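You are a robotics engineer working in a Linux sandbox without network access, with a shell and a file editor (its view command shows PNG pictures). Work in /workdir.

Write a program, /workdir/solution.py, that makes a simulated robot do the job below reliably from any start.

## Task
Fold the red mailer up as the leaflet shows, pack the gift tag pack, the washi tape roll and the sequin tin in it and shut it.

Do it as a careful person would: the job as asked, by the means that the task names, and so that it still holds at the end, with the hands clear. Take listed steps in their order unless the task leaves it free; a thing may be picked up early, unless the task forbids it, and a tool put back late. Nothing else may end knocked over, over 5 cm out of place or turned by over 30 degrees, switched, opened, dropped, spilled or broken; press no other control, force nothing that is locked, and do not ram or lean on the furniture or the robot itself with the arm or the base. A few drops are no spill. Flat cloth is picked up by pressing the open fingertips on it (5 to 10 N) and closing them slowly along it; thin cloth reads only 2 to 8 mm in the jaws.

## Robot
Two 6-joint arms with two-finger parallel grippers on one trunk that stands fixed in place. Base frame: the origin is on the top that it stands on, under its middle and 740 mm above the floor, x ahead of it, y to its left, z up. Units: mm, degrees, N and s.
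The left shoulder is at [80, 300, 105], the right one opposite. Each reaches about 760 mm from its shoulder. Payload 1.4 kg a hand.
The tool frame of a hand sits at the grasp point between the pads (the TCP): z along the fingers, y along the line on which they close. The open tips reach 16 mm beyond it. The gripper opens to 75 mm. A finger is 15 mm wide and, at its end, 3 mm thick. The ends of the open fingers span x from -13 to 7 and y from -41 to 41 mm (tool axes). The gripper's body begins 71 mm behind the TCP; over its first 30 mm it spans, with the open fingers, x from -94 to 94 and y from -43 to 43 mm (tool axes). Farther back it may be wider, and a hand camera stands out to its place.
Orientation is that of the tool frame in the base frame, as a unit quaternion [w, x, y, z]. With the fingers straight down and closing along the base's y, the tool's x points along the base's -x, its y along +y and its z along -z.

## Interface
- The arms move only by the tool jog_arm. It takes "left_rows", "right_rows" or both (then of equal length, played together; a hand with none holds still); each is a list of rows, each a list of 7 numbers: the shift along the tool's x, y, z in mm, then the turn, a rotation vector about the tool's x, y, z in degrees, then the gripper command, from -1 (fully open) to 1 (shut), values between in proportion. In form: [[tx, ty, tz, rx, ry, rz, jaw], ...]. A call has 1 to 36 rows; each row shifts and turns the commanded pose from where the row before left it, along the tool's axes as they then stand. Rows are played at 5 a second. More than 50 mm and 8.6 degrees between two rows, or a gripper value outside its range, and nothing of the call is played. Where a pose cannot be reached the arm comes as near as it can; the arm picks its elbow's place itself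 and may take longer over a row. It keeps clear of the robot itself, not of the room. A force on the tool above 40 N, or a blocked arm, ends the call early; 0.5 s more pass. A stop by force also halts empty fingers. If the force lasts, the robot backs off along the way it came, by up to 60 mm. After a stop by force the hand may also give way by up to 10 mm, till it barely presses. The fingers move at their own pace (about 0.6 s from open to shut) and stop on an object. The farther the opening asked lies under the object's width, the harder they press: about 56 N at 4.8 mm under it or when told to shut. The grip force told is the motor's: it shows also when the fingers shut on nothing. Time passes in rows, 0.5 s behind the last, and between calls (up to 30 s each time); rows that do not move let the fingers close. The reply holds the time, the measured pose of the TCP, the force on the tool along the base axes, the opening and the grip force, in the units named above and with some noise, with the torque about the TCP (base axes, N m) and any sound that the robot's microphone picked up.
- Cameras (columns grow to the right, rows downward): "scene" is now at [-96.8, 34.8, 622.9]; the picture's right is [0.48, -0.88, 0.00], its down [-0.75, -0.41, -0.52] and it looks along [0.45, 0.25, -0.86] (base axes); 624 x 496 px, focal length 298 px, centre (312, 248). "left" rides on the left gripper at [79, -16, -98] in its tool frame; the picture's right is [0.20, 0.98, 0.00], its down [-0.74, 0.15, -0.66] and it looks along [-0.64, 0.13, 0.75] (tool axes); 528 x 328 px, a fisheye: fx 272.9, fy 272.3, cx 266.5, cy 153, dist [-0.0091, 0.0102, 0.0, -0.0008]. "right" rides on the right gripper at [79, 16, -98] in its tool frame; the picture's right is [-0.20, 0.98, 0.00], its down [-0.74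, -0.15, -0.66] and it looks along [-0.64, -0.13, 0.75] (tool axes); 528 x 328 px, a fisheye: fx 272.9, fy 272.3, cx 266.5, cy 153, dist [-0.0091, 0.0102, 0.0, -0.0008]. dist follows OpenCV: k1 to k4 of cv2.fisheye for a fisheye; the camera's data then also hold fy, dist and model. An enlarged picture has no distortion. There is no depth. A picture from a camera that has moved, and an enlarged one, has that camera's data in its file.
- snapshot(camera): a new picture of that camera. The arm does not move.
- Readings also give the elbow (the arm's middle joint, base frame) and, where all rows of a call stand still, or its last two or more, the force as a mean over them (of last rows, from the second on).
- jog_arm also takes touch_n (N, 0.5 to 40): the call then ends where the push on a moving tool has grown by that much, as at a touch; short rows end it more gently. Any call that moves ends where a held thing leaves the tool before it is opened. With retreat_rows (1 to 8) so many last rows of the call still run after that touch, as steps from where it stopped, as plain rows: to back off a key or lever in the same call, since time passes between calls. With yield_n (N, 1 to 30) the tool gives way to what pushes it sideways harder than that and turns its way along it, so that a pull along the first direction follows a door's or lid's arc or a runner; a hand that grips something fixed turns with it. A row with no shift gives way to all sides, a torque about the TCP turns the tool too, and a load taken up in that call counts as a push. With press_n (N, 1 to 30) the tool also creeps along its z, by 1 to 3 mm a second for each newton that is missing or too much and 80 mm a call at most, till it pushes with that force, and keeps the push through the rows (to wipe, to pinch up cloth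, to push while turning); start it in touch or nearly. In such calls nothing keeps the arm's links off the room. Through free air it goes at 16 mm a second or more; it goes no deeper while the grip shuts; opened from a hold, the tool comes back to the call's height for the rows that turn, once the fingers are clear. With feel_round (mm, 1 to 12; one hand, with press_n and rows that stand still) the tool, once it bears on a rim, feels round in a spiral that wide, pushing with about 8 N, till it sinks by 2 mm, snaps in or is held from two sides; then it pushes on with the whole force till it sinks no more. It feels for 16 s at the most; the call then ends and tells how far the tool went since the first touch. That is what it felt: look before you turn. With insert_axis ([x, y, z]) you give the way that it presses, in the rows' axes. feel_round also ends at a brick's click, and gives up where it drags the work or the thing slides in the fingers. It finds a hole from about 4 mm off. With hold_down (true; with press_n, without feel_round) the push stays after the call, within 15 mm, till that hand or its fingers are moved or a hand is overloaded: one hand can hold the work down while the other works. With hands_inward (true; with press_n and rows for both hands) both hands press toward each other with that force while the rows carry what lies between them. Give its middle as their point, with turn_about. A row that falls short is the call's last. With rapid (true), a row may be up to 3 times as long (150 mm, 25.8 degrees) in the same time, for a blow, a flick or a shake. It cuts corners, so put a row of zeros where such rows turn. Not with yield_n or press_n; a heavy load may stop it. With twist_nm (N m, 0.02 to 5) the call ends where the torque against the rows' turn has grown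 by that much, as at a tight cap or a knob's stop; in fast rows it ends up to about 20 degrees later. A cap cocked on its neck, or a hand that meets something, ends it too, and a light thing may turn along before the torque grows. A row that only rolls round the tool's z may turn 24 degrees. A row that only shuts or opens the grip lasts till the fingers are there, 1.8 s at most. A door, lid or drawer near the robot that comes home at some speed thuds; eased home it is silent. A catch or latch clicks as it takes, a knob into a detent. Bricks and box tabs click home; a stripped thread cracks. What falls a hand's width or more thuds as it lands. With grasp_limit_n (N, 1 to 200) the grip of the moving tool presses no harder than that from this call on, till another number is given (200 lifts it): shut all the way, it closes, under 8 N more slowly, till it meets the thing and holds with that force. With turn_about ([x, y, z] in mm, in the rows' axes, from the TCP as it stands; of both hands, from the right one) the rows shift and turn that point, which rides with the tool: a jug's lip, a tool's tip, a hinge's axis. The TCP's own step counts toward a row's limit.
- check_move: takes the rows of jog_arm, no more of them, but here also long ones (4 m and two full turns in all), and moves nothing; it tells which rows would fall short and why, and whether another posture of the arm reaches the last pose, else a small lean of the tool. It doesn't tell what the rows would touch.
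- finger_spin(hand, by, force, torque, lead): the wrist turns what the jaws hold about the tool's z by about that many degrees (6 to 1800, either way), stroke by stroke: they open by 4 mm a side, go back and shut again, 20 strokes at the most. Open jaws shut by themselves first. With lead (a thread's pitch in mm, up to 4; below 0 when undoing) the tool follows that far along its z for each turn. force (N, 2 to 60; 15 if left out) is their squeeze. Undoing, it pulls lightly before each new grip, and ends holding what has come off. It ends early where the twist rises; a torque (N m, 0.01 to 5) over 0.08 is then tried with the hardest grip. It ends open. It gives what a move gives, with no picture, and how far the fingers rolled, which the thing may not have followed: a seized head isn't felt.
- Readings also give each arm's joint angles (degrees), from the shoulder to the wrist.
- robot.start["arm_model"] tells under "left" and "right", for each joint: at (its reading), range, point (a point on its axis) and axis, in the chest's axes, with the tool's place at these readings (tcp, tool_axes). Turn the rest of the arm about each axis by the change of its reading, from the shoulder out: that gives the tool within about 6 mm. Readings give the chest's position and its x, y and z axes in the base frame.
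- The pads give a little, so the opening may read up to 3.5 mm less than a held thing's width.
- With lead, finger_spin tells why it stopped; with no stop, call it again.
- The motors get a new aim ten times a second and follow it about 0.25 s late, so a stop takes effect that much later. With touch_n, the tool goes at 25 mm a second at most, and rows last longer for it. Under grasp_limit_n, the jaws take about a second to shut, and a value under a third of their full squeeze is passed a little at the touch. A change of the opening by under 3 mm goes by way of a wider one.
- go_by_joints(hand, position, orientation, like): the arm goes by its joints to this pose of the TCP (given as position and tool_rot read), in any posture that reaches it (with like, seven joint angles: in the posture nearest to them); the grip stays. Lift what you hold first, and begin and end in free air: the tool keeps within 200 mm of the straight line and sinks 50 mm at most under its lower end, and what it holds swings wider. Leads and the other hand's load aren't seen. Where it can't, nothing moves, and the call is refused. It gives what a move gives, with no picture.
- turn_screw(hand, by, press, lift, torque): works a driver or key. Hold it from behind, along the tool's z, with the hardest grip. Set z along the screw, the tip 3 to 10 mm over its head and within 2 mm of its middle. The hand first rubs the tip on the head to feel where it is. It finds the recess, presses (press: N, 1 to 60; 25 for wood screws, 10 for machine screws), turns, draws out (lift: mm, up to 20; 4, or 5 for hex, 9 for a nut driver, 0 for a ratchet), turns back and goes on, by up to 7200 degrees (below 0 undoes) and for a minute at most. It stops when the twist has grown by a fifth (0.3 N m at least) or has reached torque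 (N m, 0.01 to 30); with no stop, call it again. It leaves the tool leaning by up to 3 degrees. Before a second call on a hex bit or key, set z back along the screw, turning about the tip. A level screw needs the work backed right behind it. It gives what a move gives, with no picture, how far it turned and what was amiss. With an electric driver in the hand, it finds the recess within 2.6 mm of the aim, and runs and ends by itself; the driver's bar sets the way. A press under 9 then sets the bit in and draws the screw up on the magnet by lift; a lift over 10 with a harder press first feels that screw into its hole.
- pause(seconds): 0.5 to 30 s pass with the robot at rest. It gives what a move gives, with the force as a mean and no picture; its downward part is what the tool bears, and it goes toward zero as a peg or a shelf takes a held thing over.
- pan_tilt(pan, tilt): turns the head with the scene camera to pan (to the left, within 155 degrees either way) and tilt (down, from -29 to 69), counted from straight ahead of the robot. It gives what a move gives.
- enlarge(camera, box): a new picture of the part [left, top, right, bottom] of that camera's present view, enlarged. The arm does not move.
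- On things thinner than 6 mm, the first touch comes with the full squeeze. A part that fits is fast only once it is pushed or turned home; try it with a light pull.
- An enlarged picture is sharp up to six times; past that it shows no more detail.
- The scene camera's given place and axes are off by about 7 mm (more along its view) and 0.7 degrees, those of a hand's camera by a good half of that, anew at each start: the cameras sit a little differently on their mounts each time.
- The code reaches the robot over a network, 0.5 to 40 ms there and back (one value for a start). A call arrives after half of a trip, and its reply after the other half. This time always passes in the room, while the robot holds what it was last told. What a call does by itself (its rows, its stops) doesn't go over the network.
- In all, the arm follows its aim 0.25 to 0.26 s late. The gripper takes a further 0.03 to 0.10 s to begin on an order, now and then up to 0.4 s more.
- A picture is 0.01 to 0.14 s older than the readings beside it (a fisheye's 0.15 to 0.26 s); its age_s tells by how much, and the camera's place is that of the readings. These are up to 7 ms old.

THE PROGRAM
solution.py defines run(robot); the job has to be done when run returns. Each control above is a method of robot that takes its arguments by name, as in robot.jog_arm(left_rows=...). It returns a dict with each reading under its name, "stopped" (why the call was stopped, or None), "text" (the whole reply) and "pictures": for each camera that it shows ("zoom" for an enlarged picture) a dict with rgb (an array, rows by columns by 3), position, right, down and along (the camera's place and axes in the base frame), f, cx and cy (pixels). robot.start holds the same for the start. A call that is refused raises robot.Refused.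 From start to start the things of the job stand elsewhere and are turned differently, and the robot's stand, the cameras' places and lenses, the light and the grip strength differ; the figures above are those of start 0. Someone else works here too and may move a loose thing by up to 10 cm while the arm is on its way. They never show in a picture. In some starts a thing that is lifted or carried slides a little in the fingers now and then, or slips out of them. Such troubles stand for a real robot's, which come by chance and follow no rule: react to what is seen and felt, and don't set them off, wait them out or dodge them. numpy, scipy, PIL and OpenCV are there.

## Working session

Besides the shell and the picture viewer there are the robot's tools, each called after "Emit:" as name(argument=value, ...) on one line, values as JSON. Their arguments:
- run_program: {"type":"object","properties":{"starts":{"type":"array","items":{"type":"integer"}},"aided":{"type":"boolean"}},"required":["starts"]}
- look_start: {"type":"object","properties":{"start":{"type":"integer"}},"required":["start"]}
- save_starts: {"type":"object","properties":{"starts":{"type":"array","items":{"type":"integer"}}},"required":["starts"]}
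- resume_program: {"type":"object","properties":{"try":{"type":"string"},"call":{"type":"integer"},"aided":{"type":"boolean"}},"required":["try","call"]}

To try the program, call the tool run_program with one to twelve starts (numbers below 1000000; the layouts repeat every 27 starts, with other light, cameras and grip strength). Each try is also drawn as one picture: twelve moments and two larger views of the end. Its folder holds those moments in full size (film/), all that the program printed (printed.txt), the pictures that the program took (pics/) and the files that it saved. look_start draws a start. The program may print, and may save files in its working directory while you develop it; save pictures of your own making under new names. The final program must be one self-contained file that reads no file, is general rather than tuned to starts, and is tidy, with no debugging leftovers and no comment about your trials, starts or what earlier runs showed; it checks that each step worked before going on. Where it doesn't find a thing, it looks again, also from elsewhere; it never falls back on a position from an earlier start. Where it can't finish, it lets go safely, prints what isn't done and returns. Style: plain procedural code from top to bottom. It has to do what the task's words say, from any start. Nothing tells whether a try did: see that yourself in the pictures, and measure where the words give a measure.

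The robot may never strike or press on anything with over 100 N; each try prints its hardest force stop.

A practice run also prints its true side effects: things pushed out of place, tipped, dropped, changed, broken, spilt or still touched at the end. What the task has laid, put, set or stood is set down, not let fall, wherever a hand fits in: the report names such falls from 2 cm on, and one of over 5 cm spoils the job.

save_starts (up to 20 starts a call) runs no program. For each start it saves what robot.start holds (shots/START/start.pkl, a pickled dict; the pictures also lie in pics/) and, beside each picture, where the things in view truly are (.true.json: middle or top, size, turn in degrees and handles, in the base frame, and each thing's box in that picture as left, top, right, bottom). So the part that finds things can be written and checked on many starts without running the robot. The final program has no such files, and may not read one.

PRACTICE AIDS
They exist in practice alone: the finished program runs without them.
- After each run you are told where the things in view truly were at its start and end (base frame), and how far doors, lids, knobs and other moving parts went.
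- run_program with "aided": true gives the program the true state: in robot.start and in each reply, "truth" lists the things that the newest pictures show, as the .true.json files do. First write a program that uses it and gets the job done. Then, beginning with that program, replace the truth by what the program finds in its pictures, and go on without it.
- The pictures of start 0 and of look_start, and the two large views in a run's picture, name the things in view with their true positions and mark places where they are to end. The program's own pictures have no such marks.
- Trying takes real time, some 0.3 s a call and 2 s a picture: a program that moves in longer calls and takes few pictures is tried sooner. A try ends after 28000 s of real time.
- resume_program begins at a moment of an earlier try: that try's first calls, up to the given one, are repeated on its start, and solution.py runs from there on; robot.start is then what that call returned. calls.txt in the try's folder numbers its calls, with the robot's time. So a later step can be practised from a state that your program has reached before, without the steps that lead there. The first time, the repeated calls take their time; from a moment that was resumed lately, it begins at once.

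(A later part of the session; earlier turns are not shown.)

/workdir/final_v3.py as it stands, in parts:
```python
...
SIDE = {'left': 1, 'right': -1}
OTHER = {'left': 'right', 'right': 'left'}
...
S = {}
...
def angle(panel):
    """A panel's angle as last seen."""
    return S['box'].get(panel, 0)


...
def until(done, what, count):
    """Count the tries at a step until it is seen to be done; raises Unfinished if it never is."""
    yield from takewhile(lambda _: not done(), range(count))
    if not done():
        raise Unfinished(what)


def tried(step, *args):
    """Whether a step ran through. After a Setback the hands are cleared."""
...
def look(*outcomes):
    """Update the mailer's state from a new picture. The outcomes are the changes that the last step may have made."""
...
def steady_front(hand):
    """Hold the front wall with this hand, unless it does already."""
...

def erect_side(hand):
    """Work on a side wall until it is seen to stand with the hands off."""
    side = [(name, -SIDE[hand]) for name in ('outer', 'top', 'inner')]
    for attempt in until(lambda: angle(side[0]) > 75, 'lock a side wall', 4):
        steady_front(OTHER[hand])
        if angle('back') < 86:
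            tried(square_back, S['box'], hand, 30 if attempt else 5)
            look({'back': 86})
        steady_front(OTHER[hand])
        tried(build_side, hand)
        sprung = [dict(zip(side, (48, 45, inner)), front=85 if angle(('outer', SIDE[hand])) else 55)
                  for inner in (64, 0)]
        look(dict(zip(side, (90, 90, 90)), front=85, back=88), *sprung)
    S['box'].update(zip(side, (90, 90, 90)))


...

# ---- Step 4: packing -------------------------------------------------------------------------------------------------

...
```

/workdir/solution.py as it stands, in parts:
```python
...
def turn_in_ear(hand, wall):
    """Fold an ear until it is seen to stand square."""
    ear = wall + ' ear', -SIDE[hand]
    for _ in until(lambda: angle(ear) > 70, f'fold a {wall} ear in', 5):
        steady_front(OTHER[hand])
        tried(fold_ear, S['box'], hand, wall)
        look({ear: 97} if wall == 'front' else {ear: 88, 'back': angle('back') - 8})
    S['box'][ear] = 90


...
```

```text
truly, parts that move: red mailer left lid wing turns from 90 (shut) to 0 (open) degrees: 0 at the start, 0 to 163.4 on the way, 93.9 at the end; red mailer tuck flap turns from 90 (shut) to 0 (open) degrees: -0 at the start, -19 to 136 on the way, 90.2 at the end; red mailer lid turns from 90 (shut) to 0 (open) degrees: -0 at the start, -31.1 to 91.1 on the way, 89.5 at the end; red mailer left back ear turns from 90 (shut) to 0 (open) degrees: 0 at the start, -37.7 to 150.2 on the way, 89.6 at the end; red mailer back wall turns from 90 (shut) to 0 (open) degrees: -0 at the start, -0.1 to 149.4 on the way, 91.2 at the end; red mailer right lid wing turns from 90 (shut) to 0 (open) degrees: 0 at the start, -1.2 to 161.9 on the way, 90.7 at the end; red mailer right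 inner wall turns from 90 (shut) to 0 (open) degrees: 0 at the start, -0.1 to 111.8 on the way, 94.9 at the end; red mailer left outer wall turns from 90 (shut) to 0 (open) degrees: 0 at the start, -0.1 to 90.5 on the way, 89.6 at the end
The mailer is folded, packed and shut.

start 147: the program ran to its end; ended at 1150 s after 605 calls; force stops 0; side effects: none; picture: runs/099_start147/film.png
truly, at the start (base frame, mm): red mailer middle [140.0, -163.0, 2.0], turned -30.0 degrees; gift tag pack middle [418.0, -184.0, 14.0], turned 35.0 degrees; red mailer inside top [142.0, -160.0, 3.0], turned -30.0 degrees; washi tape roll middle [465.0, -260.0, 14.0], turned 32.0 degrees; sequin tin middle [513.0, -337.0, 14.0], turned 32.0 degrees; small kit board middle [465.0, -260.0, 3.0], turned 32.0 degrees; red mailer right inner wall middle [316.0, -264.0, 2.0], turned to 0.0 degrees (shut 90.0, open 0.0); red mailer right wall top middle [285.0, -246.0, 2.0], turned to 0.0 degrees (shut 90.0, open 0.0); red mailer right outer wall middle [254.0, -228.0, 2.0], turned to 0.0 degrees (shut 90.0, open 0.0); red mailer right back ear middle [293.0, -144.0, 2.0], turned to 0.0 degrees (shut 90.0, open 0.0); red mailer right front ear middle [201.0, -305.0, 2.0], turned to -0.0 degrees (shut 90.0, open 0.0); mailer leaflet middle [490.0, 124.0, 133.0], turned -48.0 degrees; red mailer right lid wing middle [330.0, -56.0, 2.0], turned to 0.0 degrees (shut 90.0, open 0.0); red mailer tuck flap middle [277.0, 76.0, 2.0], turned to -0.0 degrees (shut 90.0, open 0.0); red mailer back wall middle [187.0, -82.0, 2.0], turned to -0.0 degrees (shut 90.0, open 0.0); red mailer front wall middle [94.0, -245.0, 2.0], turned to 0.0 degrees (shut 90.0, open 0.0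)
truly, at the end (base frame, mm): red mailer middle [277.0, -16.0, 2.0], turned -113.0 degrees; red mailer inside top [281.0, -17.0, 3.0], turned -113.0 degrees; red mailer right wall top middle [241.0, -103.0, 67.0], turned to 84.6 degrees (shut 90.0, open 0.0); red mailer left front ear middle [280.0, 87.0, 35.0], turned to 89.8 degrees (shut 90.0, open 0.0); red mailer right outer wall middle [239.0, -106.0, 34.0], turned to 89.6 degrees (shut 90.0, open 0.0); small kit board middle [476.0, -288.0, 3.0], turned 38.0 degrees; red mailer right inner wall middle [242.0, -100.0, 35.0], turned to 94.8 degrees (shut 90.0, open 0.0); red mailer right lid wing middle [245.0, -95.0, 40.0], turned to 93.2 degrees (shut 90.0, open 0.0); red mailer left wall top middle [314.0, 72.0, 67.0], turned to 86.4 degrees (shut 90.0, open 0.0); red mailer left outer wall middle [316.0, 75.0, 34.0], turned to 89.6 degrees (shut 90.0, open 0.0); red mailer left inner wall middle [313.0, 69.0, 35.0], turned to 92.9 degrees (shut 90.0, open 0.0); red mailer left lid wing middle [311.0, 63.0, 40.0], turned to 94.0 degrees (shut 90.0, open 0.0); red mailer right front ear middle [206.0, -89.0, 35.0], turned to 89.6 degrees (shut 90.0, open 0.0); red mailer back wall middle [334.0, -39.0, 34.0], turned to 91.2 degrees (shut 90.0, open 0.0); mailer leaflet middle [485.0, 116.0, 133.0], turned -48.0 degrees; red mailer lid middle [278.0, -16.0, 64.0], turned to 91.0 degrees (shut 90.0, open 0.0)
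truly, parts that move: red mailer right inner wall turns from 90 (shut) to 0 (open) degrees: 0 at the start, -0.1 to 110 on the way, 94.8 at the end; red mailer right wall top turns from 90 (shut) to 0 (open) degrees: 0 at the start, 0 to 98.2 on the way, 84.6 at the end; red mailer right outer wall turns from 90 (shut) to 0 (open) degrees: 0 at the start, -0.1 to 90.6 on the way, 89.6 at the end; red mailer right back ear turns from 90 (shut) to 0 (open) degrees: 0 at the start, -27.9 to 147.4 on the way, 89.6 at the end; red mailer right front ear turns from 90 (shut) to 0 (open) degrees: -0 at the start, -8.8 to 165.6 on the way, 89.6 at the end; red mailer right lid wing turns from 90 (shut) to 0 (open) degrees: 0 at the start, -1.2 to 161 on the way, 93.2 at the end; red mailer tuck flap turns from 90 (shut) to 0 (open) degrees: -0 at the start, -16.5 to 110.1 on the way, 88.5 at the end; red mailer back wall turns from 90 (shut) to 0 (open) degrees: -0 at the start, -0.1 to 146.8 on the way, 91.2 at the end
The mailer is folded, packed and shut.
```

```bash
cd /workdir && cat my/pm.py && ls runs/099_start137/pics/*.png | wc -l && ls runs/099_start137/pics/*.png | sed 's/.*\///' | tr '\n' ' ' | cut -c1-2500; echo; ls runs/099_start142/pics/*.png | sed 's/.*\///' | tr '\n' ' '; grep -n -A32 "^def lock_side" final.py; grep -n -A28 "^def fold_ear" final.py; grep -n -A16 "^def comb_side" final.py; grep -n -A12 "^def square_back" final.py; grep -n "clicks" final.py
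```

```text
import sys,glob,os
from PIL import Image, ImageDraw
d,lo,hi=sys.argv[1],int(sys.argv[2]),int(sys.argv[3])
fs=[f for f in sorted(glob.glob(f'/workdir/runs/{d}/pics/*.png')) if lo<=int(os.path.basename(f)[:3])<=hi]
W,H=(400,300) if len(fs)>6 else (620,480)
n=4 if len(fs)>6 else 3
im=Image.new('RGB',(W*n,H*((len(fs)+n-1)//n)))
for i,f in enumerate(fs):
    a=Image.open(f).convert('RGB'); a.thumbnail((W,H)); im.paste(a,(i%n*W,i//n*H)); ImageDraw.Draw(im).text((i%n*W+4,i//n*H+4),os.path.basename(f),fill='blue')
im.save('/tmp/pm.png')
108
000_left.png 000_right.png 000_scene.png 002_scene.png 005_scene.png 006_zoom.png 017_scene.png 018_zoom.png 019_zoom.png 023_left.png 026_left.png 030_left.png 033_left.png 037_left.png 041_left.png 044_left.png 051_right.png 055_right.png 058_right.png 062_right.png 066_right.png 070_right.png 073_right.png 079_scene.png 101_zoom.png 119_zoom.png 139_zoom.png 146_zoom.png 160_zoom.png 178_zoom.png 195_zoom.png 212_zoom.png 223_zoom.png 234_zoom.png 245_zoom.png 251_zoom.png 262_zoom.png 273_zoom.png 284_zoom.png 290_zoom.png 346_zoom.png 357_zoom.png 364_zoom.png 412_zoom.png 423_zoom.png 430_zoom.png 480_zoom.png 490_zoom.png 497_zoom.png 543_zoom.png 554_zoom.png 587_zoom.png 588_zoom.png 591_left.png 598_zoom.png 599_zoom.png 618_zoom.png 619_zoom.png 620_zoom.png 623_left.png 629_zoom.png 630_zoom.png 642_zoom.png 643_zoom.png 644_zoom.png 647_left.png 654_zoom.png 655_zoom.png 668_zoom.png 669_zoom.png 670_zoom.png 684_zoom.png 685_zoom.png 696_zoom.png 697_zoom.png 715_zoom.png 716_zoom.png 725_zoom.png 738_zoom.png 746_zoom.png 747_zoom.png 752_zoom.png 753_zoom.png 756_left.png 778_zoom.png 779_zoom.png 782_left.png 797_zoom.png 798_zoom.png 801_left.png 807_zoom.png 808_zoom.png 811_left.png 827_zoom.png 828_zoom.png 831_left.png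 836_zoom.png 837_zoom.png 840_left.png 855_zoom.png 856_zoom.png 859_left.png 865_zoom.png 866_zoom.png 870_left.png 885_zoom.png 886_zoom.png 889_left.png 

000_left.png 000_right.png 000_scene.png 002_scene.png 006_scene.png 007_zoom.png 008_zoom.png 013_left.png 016_left.png 020_left.png 023_left.png 027_left.png 031_left.png 034_left.png 041_right.png 045_right.png 048_right.png 052_right.png 056_right.png 060_right.png 063_right.png 069_scene.png 085_zoom.png 095_zoom.png 115_zoom.png 132_zoom.png 152_zoom.png 158_zoom.png 172_zoom.png 190_zoom.png 191_zoom.png 208_zoom.png 209_zoom.png 225_zoom.png 226_zoom.png 237_zoom.png 238_zoom.png 249_zoom.png 250_zoom.png 261_zoom.png 262_zoom.png 273_zoom.png 274_zoom.png 284_zoom.png 285_zoom.png 296_zoom.png 297_zoom.png 308_zoom.png 309_zoom.png 1464:def lock_side(box, hand):
1465-    """Pinch the double wall and drag it down until its tabs click into the floor."""
1466-    at = lambda z, F=None: pose_at(hand, inside(box, -94 * SIDE[hand], 17, z), sideways(box, hand, 0, 42), F)
1467-    clicks = S['clicks']
1468-    for newtons in (6, 6, 12):
1469-        move(hand, [at(24)], step=6)
1470-        for _ in range(7):
1471-            squeezed = grip(hand, 1, 3, grasp_limit_n=200)[hand + '_width']
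1472-            if squeezed <= 11.5:
1473-                break
1474-            grip(hand, 1, 3, grasp_limit_n=5)
1475-        if not 6 < squeezed <= 11.5:
1476-            break
1477-        if grip(hand, 1, 3, grasp_limit_n=newtons)[hand + '_finger_force'] > newtons + 9:
1478-            grip(hand, jaw_for(13))
1479-            grip(hand, 1, 6, grasp_limit_n=newtons)
1480-        move(hand, [at(9)], step=3)
1481-        move(hand, [at(9, -18 * UP)], step=3)
1482-        move(hand, [at(9)], step=10)
1483-        grip(hand, jaw_for(14))
1484-        if S['clicks'] > clicks:
1485-            break
1486-        move(hand, [at(36)], step=8)
1487-    grip(hand, jaw_for(36 if S['clicks'] > clicks else 70), grasp_limit_n=200)
1488-    move(hand, [pose_at(hand, inside(box, -94 * SIDE[hand], -43, 90), sideways(box, hand, 0, 25))])
1489-
1490-
1491-# ---- Moves for packing -----------------------------------------------------------------------------------------------
1492-
1493-def finger_room(p, R, other):
1494-    """The gap between another thing and the open fingers at this grasp."""
1495-    at, yaw = S['seen'][other]
1496-    fingers = np.array([p + side * R[:, 1] + along * unit(R[:, 0] * [-1, -1, 0]) for side in (40, -40)
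1365:def fold_ear(box, hand, wall):
1366-    """Sweep an ear well past square, so that it springs back to square."""
1367-    ex, ey = axes(box)
1368-    m, d = -SIDE[hand], PANELS[wall][2][1]
1369-    ear = (wall + ' ear', m)
1370-    spot = lambda a, r, off=0: on({**box, ear: a}, ear, m * (95 + r), d * 88, -off)
1371-    R = frame(lean(-m * ex, 56), -ey) if d > 0 else tool(hand, spot(0, 40), lean(-m * ex, 54), ey)
1372-    swung = lambda a: turn(UP, -m * (d > 0) * np.interp(a, [-40, -12, 30, 122], [-13, 0, 0, 42])) @ R
1373-    start = box.get(ear, 0)
1374-    behind = spot(start, 46, np.interp(start, [-40, -12], [30, 16]))
1375-    reach(hand, behind, swung(start), 1, 60)
1376-    move(hand, [pose_at(hand, behind, swung(start))])
1377-    settle(hand, tries=1)
1378-    for group in [(20, 45), (70, 95), (120, 148)]:
1379-        move(hand, [pose_at(hand, spot(a, 42), swung(a), 3 * unit(spot(a, 42, -1) - spot(a, 42))) for a in group],
1380-             step=8)
1381-    wait(5)
1382-    move(hand, [pose_at(hand, spot(a, r), swung(a)) for a, r in [(130, 46), (95, 50), (60, 60)]], step=15)
1383-    back_off(hand, 50)
1384-
1385-
1386-def square_back(box, hand, seconds):
1387-    """Push the back wall upright for a while."""
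1388-    ex, ey = axes(box)
1389-    m = -SIDE[hand]
1390-    R = frame(lean(-m * ex, 60), -ey)
1391-    at = lambda x, y, z, F=None: pose_at(hand, on(box, 'floor', m * x, y, z), R, F)
1392-    swing(hand, *at(135, 105, 55), jaw=1)
1393-    move(hand, [at(80, 105, 36)], step=15)
1454:def comb_side(box, hand):
1455-    """Lower the closing jaws over the side wall, which turns its inner leaf down."""
1456-    m, R = -SIDE[hand], sideways(box, hand, 0, 25)
1457-    for z, gap in [(55, 58), (40, 50), (30, 40), (24, 32)]:
1458-        move(hand, [pose_at(hand, inside(box, 104 * m, -5, z), R, -3 * UP, pad_of(R, -m * axes(box)[0], gap))], step=5,
1459-             jaw=jaw_for(gap))
1460-        if tip_of(hand)[2] > z + 21:
1461-            raise Setback('a finger came down on the side wall')
1462-
1463-
1464-def lock_side(box, hand):
1465-    """Pinch the double wall and drag it down until its tabs click into the floor."""
1466-    at = lambda z, F=None: pose_at(hand, inside(box, -94 * SIDE[hand], 17, z), sideways(box, hand, 0, 42), F)
1467-    clicks = S['clicks']
1468-    for newtons in (6, 6, 12):
1469-        move(hand, [at(24)], step=6)
1470-        for _ in range(7):
1386:def square_back(box, hand, seconds):
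1387-    """Push the back wall upright for a while."""
1388-    ex, ey = axes(box)
1389-    m = -SIDE[hand]
1390-    R = frame(lean(-m * ex, 60), -ey)
1391-    at = lambda x, y, z, F=None: pose_at(hand, on(box, 'floor', m * x, y, z), R, F)
1392-    swing(hand, *at(135, 105, 55), jaw=1)
1393-    move(hand, [at(80, 105, 36)], step=15)
1394-    move(hand, [at(80, 68, 40, -2 * ey), at(80, 66, 40, -5 * ey)], step=8)
1395-    wait(seconds)
1396-    move(hand, [at(80, 66, 40), at(85, 88, 40), at(150, 88, 50)], step=8)
1397-
1398-
295:    """Keep a reply, and count the clicks heard."""
297:    S['clicks'] = S.get('clicks', 0) + str(r.get('heard')).count('click')
1467:    clicks = S['clicks']
1484:        if S['clicks'] > clicks:
1487:    grip(hand, jaw_for(36 if S['clicks'] > clicks else 70), grasp_limit_n=200)
```

View /workdir/runs/099_start137/film.png

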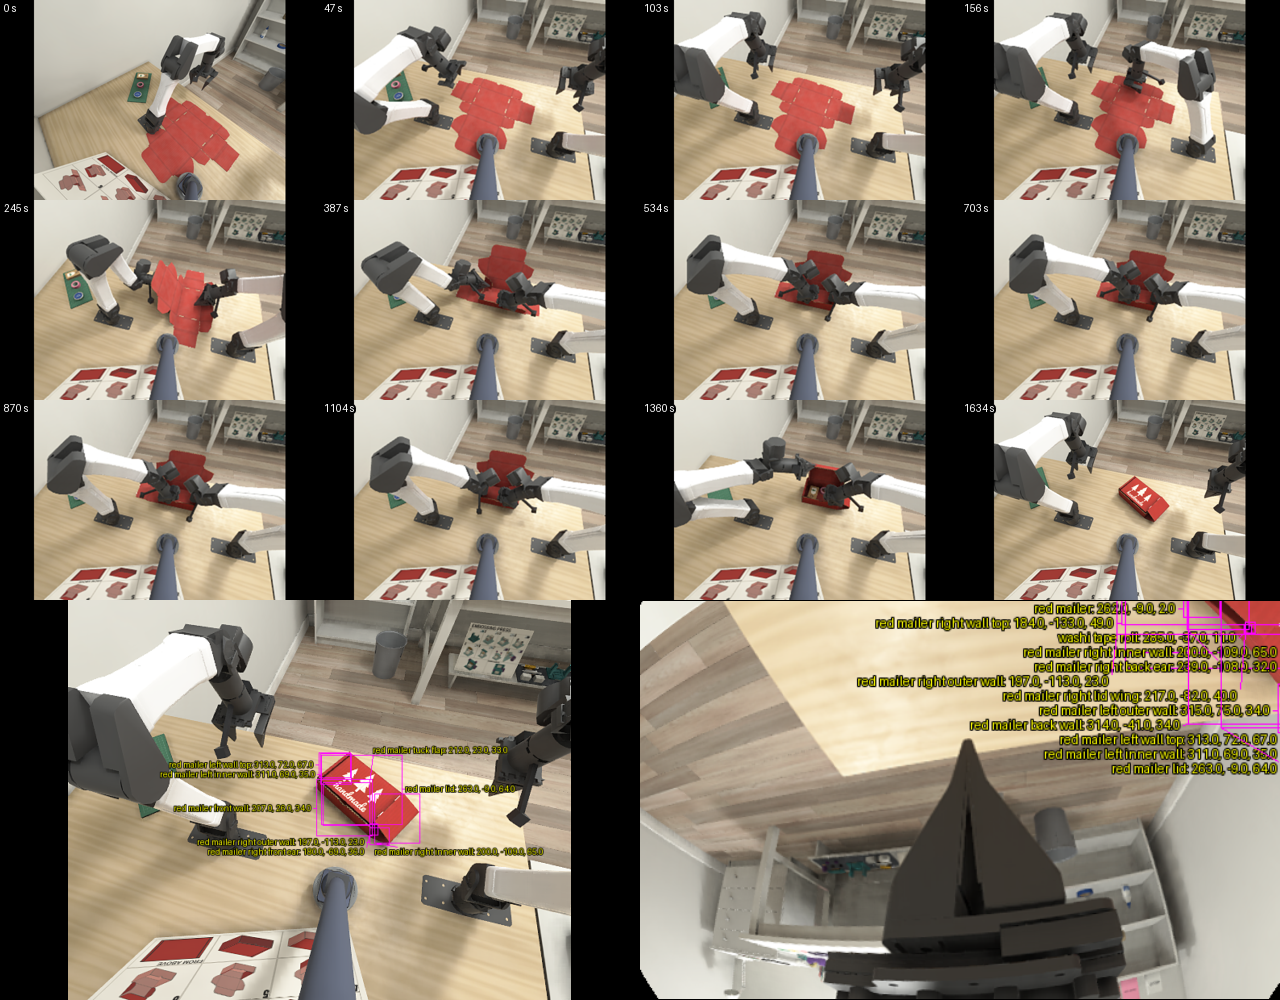

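View /workdir/runs/099_start142/film.png

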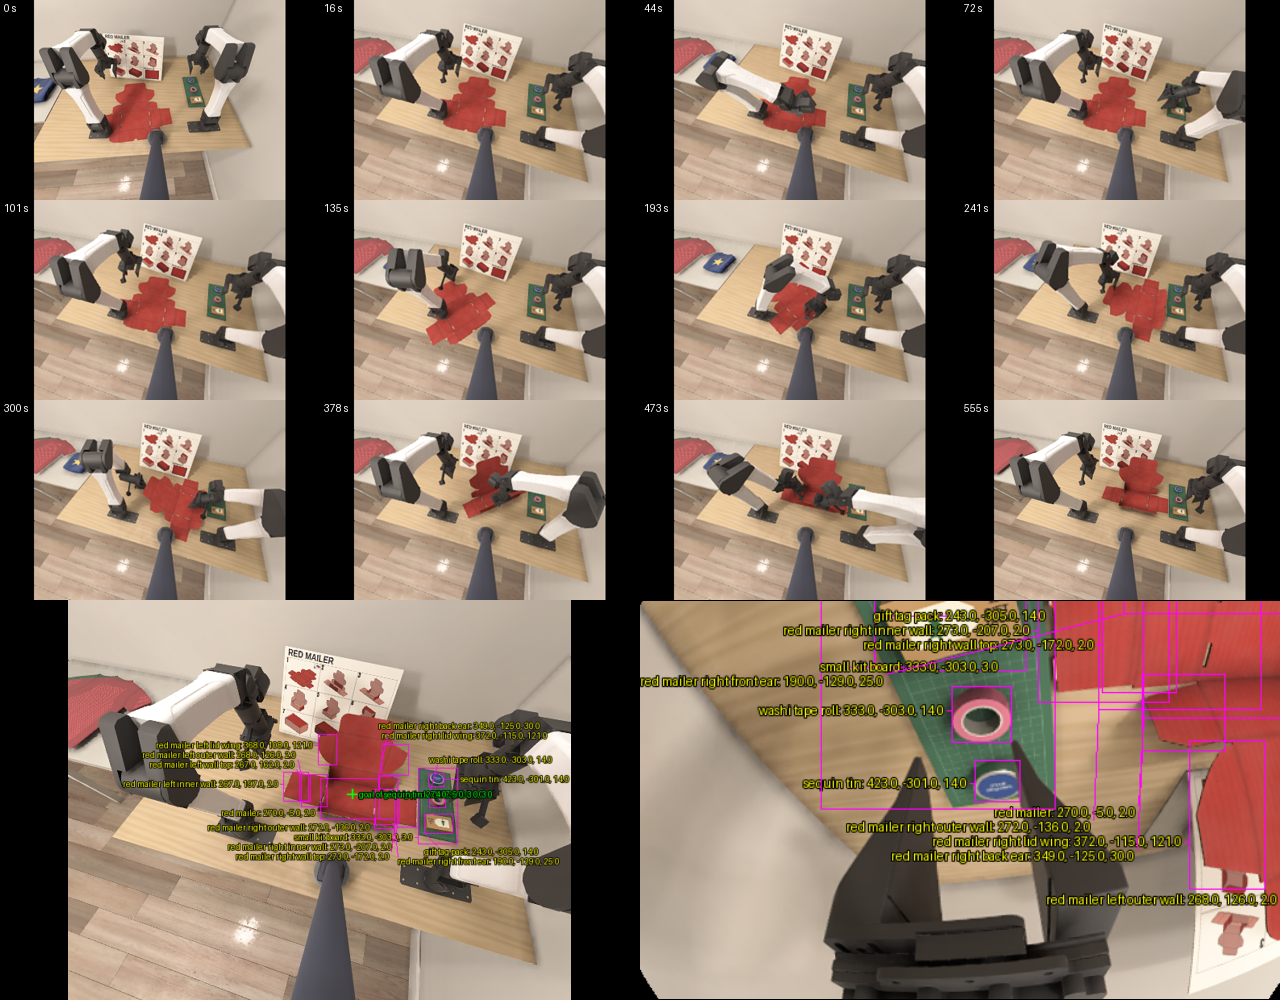

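```bash
cd /workdir && python3 - <<'EOF'
from PIL import Image, ImageDraw
fs=[('137',n) for n in (346,412,480,543,554,587,598,618)]+[('142',n) for n in (226,249,262,309)]
im=Image.new('RGB',(1600,900))
for i,(s,n) in enumerate(fs):
    a=Image.open(f'runs/099_start{s}/pics/{n:03d}_zoom.png').convert('RGB'); a.thumbnail((400,300)); im.paste(a,(i%4*400,i//4*300)); ImageDraw.Draw(im).text((i%4*400+4,i//4*300+4),f'{s} {n}',fill='blue')
im.save('/tmp/pm.png')
EOF
grep -n -A14 "^def prepare" final.py; grep -n -A14 "^def misfit" final.py; grep -n -A14 "^def best_fit" final.py;  grep -n -A14 "^def obstacle_gap" final.py; grep -n -A18 "^def arm_cover" final.py
```

```text
759:def prepare(picture, camera):
760-    """A picture with its camera's pose, its redness, and a vote per pixel: red, not red or hidden."""
761-    view = dict(picture)
762-    rgb = view['rgb'].astype('f4')
763-    view['redness'] = (rgb[..., 0] - np.maximum(rgb[..., 1], rgb[..., 2])) / (rgb[..., 0] + rgb[..., 1] + 10)
764-    if camera in BASE:
765-        view['q'] = sagged(camera, ik(camera, *reading(camera))[0])
766-        view['pose'] = mounted(camera, *measured(camera), S['error'][camera])
767-        hidden = (cv2.blur(rgb[..., 0], (3, 3)) < 85) | arm_cover(view, [OTHER[camera]])
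768-    else:
769-        view['pose'] = shifted(picture, S['error']['scene'])
770-        hidden = arm_cover(view, BASE)
771-    red = cv2.blur(view['redness'], (3, 3)) > 0.27
772-    view['hidden'] = hidden & ~red
773-    view['vote'] = np.where(red, 1, np.where(hidden, 0, -1)).astype('f4')
942:def misfit(view, box):
943-    """The area near the outline, in square mm, over which picture and state disagree."""
944-    mask = next(silhouettes(view, {**box, **{k: np.array([box[k]]) for k in ('x', 'y', 'yaw')}}, 1))
945-    inward, outward = (cv2.distanceTransform(m, cv2.DIST_L2, 3) for m in (mask, 1 - mask))
946-    mm = view['f'] / np.linalg.norm(view['pose'][0] - [box['x'], box['y'], 40])
947-    missing, extra = ((view['vote'] < 0) & (inward > 3 * mm) & (inward < 14 * mm),
948-                      (view['vote'] > 0) & (outward > 3 * mm) & (outward < 14 * mm))
949-    return sum(cv2.morphologyEx(part.astype('u1'), cv2.MORPH_OPEN, np.ones((int(4 * mm),) * 2)).sum()
950-               for part in (missing, extra)) / mm ** 2
951-
952-
953-# ---- Calibration -----------------------------------------------------------------------------------------------------
954-
955-# The left hand's views of the flat blank (x, y, z, azimuth, tilt, roll); the right hand's are mirrored.
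956-VIEWPOINTS = [(230, -40, 80, -50, 0, -90), (190, 10, 90, -80, 50, -120), (200, 160, 110, -90, 60, -120),
932:def best_fit(view, priors, spread):
933-    """The best of the fits that begin at the priors."""
934-    fits = []
935-    for prior in priors:
936-        overlap, box = fit_region(view, prior, spread)
937-        box, edges = fit_edges(view, box, spread, (6, 4, 3))
938-        fits.append((overlap + 25 * edges + 300 * (prior is priors[0]), box))
939-    return max(fits, key=lambda fit: fit[0])[1]
940-
941-
942-def misfit(view, box):
943-    """The area near the outline, in square mm, over which picture and state disagree."""
944-    mask = next(silhouettes(view, {**box, **{k: np.array([box[k]]) for k in ('x', 'y', 'yaw')}}, 1))
945-    inward, outward = (cv2.distanceTransform(m, cv2.DIST_L2, 3) for m in (mask, 1 - mask))
946-    mm = view['f'] / np.linalg.norm(view['pose'][0] - [box['x'], box['y'], 40])
181:def obstacle_gap(points):
182-    """How far the nearest of the points stays from the leaflet and the board."""
183-    gaps = [100]
184-    if S.get('leaflet'):
185-        u, v, z = ((points - S['leaflet'][0]) @ S['leaflet'][1]).T
186-        gaps.append(np.max([abs(u) - 210, 0.47 * z - 0.88 * v, z - 265], 0).min())
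187-    if S.get('board'):
188-        centre, B, half = S['board']
189-        u, v, z = abs((points - centre) @ B).T
190-        inner = np.maximum(u - half[0], v - half[1])
191-        gaps.append(np.minimum(np.maximum(inner, 10 * (z - 5)) + 10, np.maximum(inner + 22, 3 * (z - 15))).min())
192-    return min(gaps)
193-
194-
195-def wall_gap(hand, P, R):
736:def arm_cover(view, hands):
737-    """The pixels that the pole and these arms may hide."""
738-    limbs = [([0, 0, 0], [0, 0, 10], 52), ([0, 0, 0], [-110, 0, 330], 24)]
739-    for hand in hands:
740-        P, R = measured(hand)
741-        (base, shoulder, elbow, wrist, W, _), joint_axes = chain(hand, ik(hand, P, R)[0])[2:]
742-        half, upper = S['last'][hand + '_width'] / 2, unit(elbow - shoulder)
743-        limbs += [(base, shoulder, 52), (shoulder, elbow, 55), (elbow, elbow + 70 * upper, 66),
744-                  (elbow + 45 * upper, wrist, 54), (wrist, W, 58), (W, W + 80 * R[:, 2], 48),
745-                  (W, W + 70 * joint_axes[4], 45)]
746-        parts = [([-65, 0, -82], [-20, 0, -82], 55), ([-20, 0, -118], MOUNT[hand][0], 14),
747-                 (MOUNT[hand][0], MOUNT[hand][0], 32)]
748-        parts += [([x, s * (half + 14), -62], [0, s * half, 10], 16) for s in (1, -1) for x in (-85, -60, -35, -5)]
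749-        limbs += [(P + R @ a, P + R @ b, radius) for a, b, radius in parts]
750-    cover = np.zeros(view['rgb'].shape[:2], 'u1')
751-    for a, b, radius in limbs:
752-        points = np.linspace(a, b, 10)
753-        for (u, v), depth in zip(np.clip(project(view, points), -9999, 9999),
754-                                 np.linalg.norm(points - view['pose'][0], axis=1)):
```

View /tmp/pm.png

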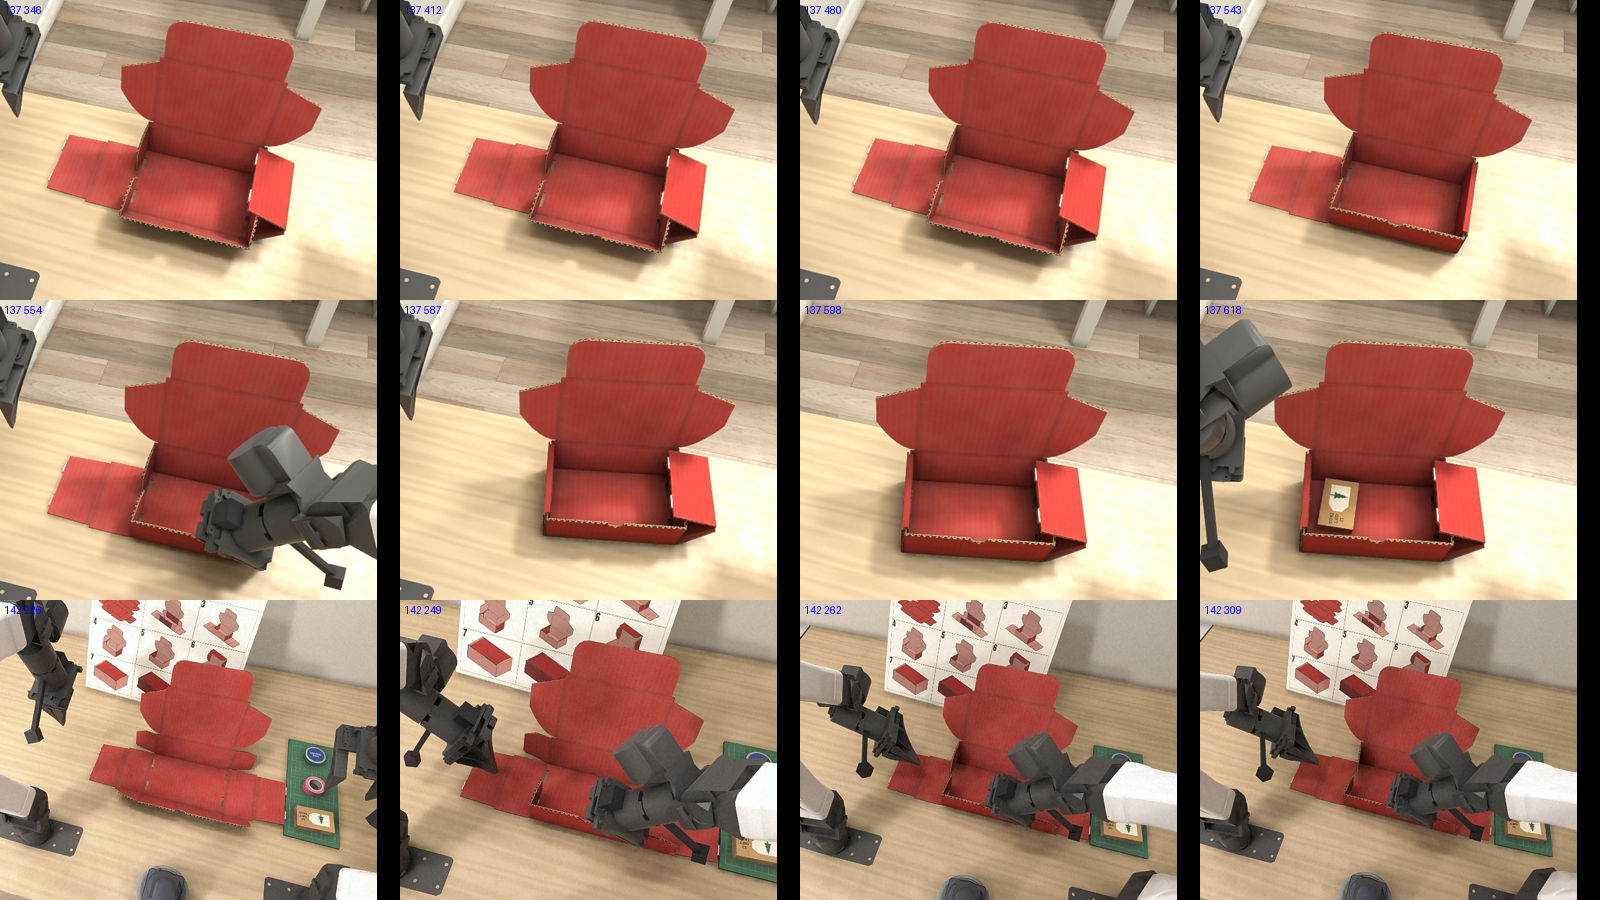

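```bash
cd /workdir && python3 - <<'EOF'
t=open('final_v3.py').read()
i=t.index('def erect_side(hand):'); j=t.index('# ---- Step 4')
print(t[i:j])
new='''def side_panels(hand):
    """The three panels of this hand's side wall, the outer one first."""
    return [(name, -SIDE[hand]) for name in ('outer', 'top', 'inner')]


def look_at_side(hand):
    """See whether a side wall stands or has sprung open."""
    side, front = side_panels(hand), 85 if angle(('outer', SIDE[hand])) else 55
    sprung = [dict(zip(side, (48, 45, inner)), front=front) for inner in (64, 0)]
    look(dict(zip(side, (90, 90, 90)), front=85, back=88), *sprung)


def erect_side(hand):
    """Work on a side wall until it is seen to stand with the hands off."""
    side = side_panels(hand)
    for attempt in until(lambda: angle(side[0]) > 75, 'lock a side wall', 4):
        steady_front(OTHER[hand])
        if angle('back') < 86:
            tried(square_back, S['box'], hand, 30 if attempt else 5)
            look({'back': 86})
        steady_front(OTHER[hand])
        tried(build_side, hand)
        look_at_side(hand)
    S['box'].update(zip(side, (90, 90, 90)))


def sides_up():
    """Lock both side walls, and the first one again if it has sprung open meanwhile."""
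    erect_side('right')
    erect_side('left')
    look_at_side('right')
    erect_side('right')


'''
open('final_v4.py','w').write(t[:i]+new+t[j:])
EOF
cat > /tmp/tt.py <<'EOF'
import sys,json,glob,os,numpy as np,cv2
from PIL import Image
G={}; exec(open('/workdir/final_v4.py').read(),G); S=G['S']
S['error']={'scene':np.zeros(6)}
G['arm_cover']=lambda view,hands: cv2.dilate((view['rgb'].max(2).astype(int)-view['rgb'].min(2)<22).astype('u1')&(view['rgb'].max(2)<130),np.ones((9,9)))>0
def load(f):
    d=json.load(open(f[:-4]+'.json')); d={k:np.array(v) if isinstance(v,list) else v for k,v in d.items()}; d['rgb']=np.array(Image.open(f).convert('RGB')); return G['prepare'](d,'scene')
show=lambda b:{k:round(float(v)) for k,v in b.items()}
if sys.argv[1]=='ear':
    S['box']={'x':270,'y':-5,'yaw':271,'front':83,'back':84,'lid':0,('front ear',-1):90,('back ear',-1):-10,('back ear',1):-10}
    for ns in [(261,262),(273,274),(284,285)]:
        v=iter([load(f'/workdir/runs/099_start142/pics/{n}_zoom.png') for n in ns]); G['close_up']=lambda *a: next(v); S[('held','right')]=1
        print(show(G['look']({('back ear',-1):88,'back':S['box']['back']-8})),flush=True)
else:
    for f in ['099_start137/pics/587']+[sorted(g for g in glob.glob(f'/workdir/runs/{r}/pics/*_zoom.png') if int(os.path.basename(g)[:3])<int(os.path.basename(sorted(h for h in glob.glob(f'/workdir/runs/{r}/pics/*_[lr]*.png') if int(os.path.basename(h)[:3])>200)[0])[:3]))[-1][14:-9] for r in ('098_start123','098_start129','099_start135')]:
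        v=load(f'/workdir/runs/{f}_zoom.png'); G['close_up']=lambda *a: v
        S['box']={'x':275,'y':0,'yaw':270,'front':85,'back':88,'lid':0,**{(n,m):90 for n in ('front ear','back ear','outer','top','inner') for m in (1,-1)}}
        G['look_at_side']('right'); print(f,[round(S['box'][k]) for k in G['side_panels']('right')],round(G['misfit'](v,S['box'])),flush=True)
EOF
(timeout 45 python3 /tmp/tt.py ear > /tmp/e.txt 2>&1 &); timeout 45 python3 /tmp/tt.py side; sleep 2; cat /tmp/e.txt
```

```text
def erect_side(hand):
    """Work on a side wall until it is seen to stand with the hands off."""
    side = [(name, -SIDE[hand]) for name in ('outer', 'top', 'inner')]
    for attempt in until(lambda: angle(side[0]) > 75, 'lock a side wall', 4):
        steady_front(OTHER[hand])
        if angle('back') < 86:
            tried(square_back, S['box'], hand, 30 if attempt else 5)
            look({'back': 86})
        steady_front(OTHER[hand])
        tried(build_side, hand)
        sprung = [dict(zip(side, (48, 45, inner)), front=85 if angle(('outer', SIDE[hand])) else 55)
                  for inner in (64, 0)]
        look(dict(zip(side, (90, 90, 90)), front=85, back=88), *sprung)
    S['box'].update(zip(side, (90, 90, 90)))


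def sides_up():
    """Lock both side walls."""
    for hand in ('right', 'left'):
        erect_side(hand)



099_start137/pics/587 [50, 51, 67] 0
098_start123/pics/443 [84, 35, 5] 572
098_start129/pics/366 [90, 53, 63] 0
099_start135/pics/387 [88, 89, 88] 0
{'x': 254, 'y': 7, 'yaw': 269, 'front': 83, 'back': 70, 'lid': 0, ('front ear', -1): 90, ('back ear', -1): -109, ('back ear', 1): -10}
{'x': 251, 'y': 8, 'yaw': 271, 'front': 83, 'back': 69, 'lid': 0, ('front ear', -1): 90, ('back ear', -1): -109, ('back ear', 1): -10}
{'x': 250, 'y': 10, 'yaw': 271, 'front': 83, 'back': 70, 'lid': 0, ('front ear', -1): 90, ('back ear', -1): -116, ('back ear', 1): -10}
```

```bash
cd /workdir && python3 - <<'EOF'
t=open('final_v4.py').read()
for a,b in [('until(lambda: angle(ear) > 70,','until(lambda: abs(angle(ear)) > 70,'),
            ('"""Fold an ear until it is seen to stand square."""','"""Fold an ear until it is seen to stand square; its outline does not tell to which side of the wall."""')]:
    assert t.count(a)==1,a
    t=t.replace(a,b)
open('final_v4.py','w').write(t)
compile(t,'s','exec'); print(max(map(len,t.split('\n'))))
EOF
cp final_v4.py solution.py; diff final_v3.py solution.py
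```

```text
120
2196c2196
<     """Fold an ear until it is seen to stand square."""
---
>     """Fold an ear until it is seen to stand square; its outline does not tell to which side of the wall."""
2198c2198
<     for _ in until(lambda: angle(ear) > 70, f'fold a {wall} ear in', 5):
---
>     for _ in until(lambda: abs(angle(ear)) > 70, f'fold a {wall} ear in', 5):
2225a2226,2237
> def side_panels(hand):
>     """The three panels of this hand's side wall, the outer one first."""
>     return [(name, -SIDE[hand]) for name in ('outer', 'top', 'inner')]
> 
> 
> def look_at_side(hand):
>     """See whether a side wall stands or has sprung open."""
>     side, front = side_panels(hand), 85 if angle(('outer', SIDE[hand])) else 55
>     sprung = [dict(zip(side, (48, 45, inner)), front=front) for inner in (64, 0)]
>     look(dict(zip(side, (90, 90, 90)), front=85, back=88), *sprung)
> 
> 
2228c2240
<     side = [(name, -SIDE[hand]) for name in ('outer', 'top', 'inner')]
---
>     side = side_panels(hand)
2236,2238c2248
<         sprung = [dict(zip(side, (48, 45, inner)), front=85 if angle(('outer', SIDE[hand])) else 55)
<                   for inner in (64, 0)]
<         look(dict(zip(side, (90, 90, 90)), front=85, back=88), *sprung)
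---
>         look_at_side(hand)
2243,2245c2253,2257
<     """Lock both side walls."""
<     for hand in ('right', 'left'):
<         erect_side(hand)
---
>     """Lock both side walls, and the first one again if it has sprung open meanwhile."""
>     erect_side('right')
>     erect_side('left')
>     look_at_side('right')
>     erect_side('right')
```

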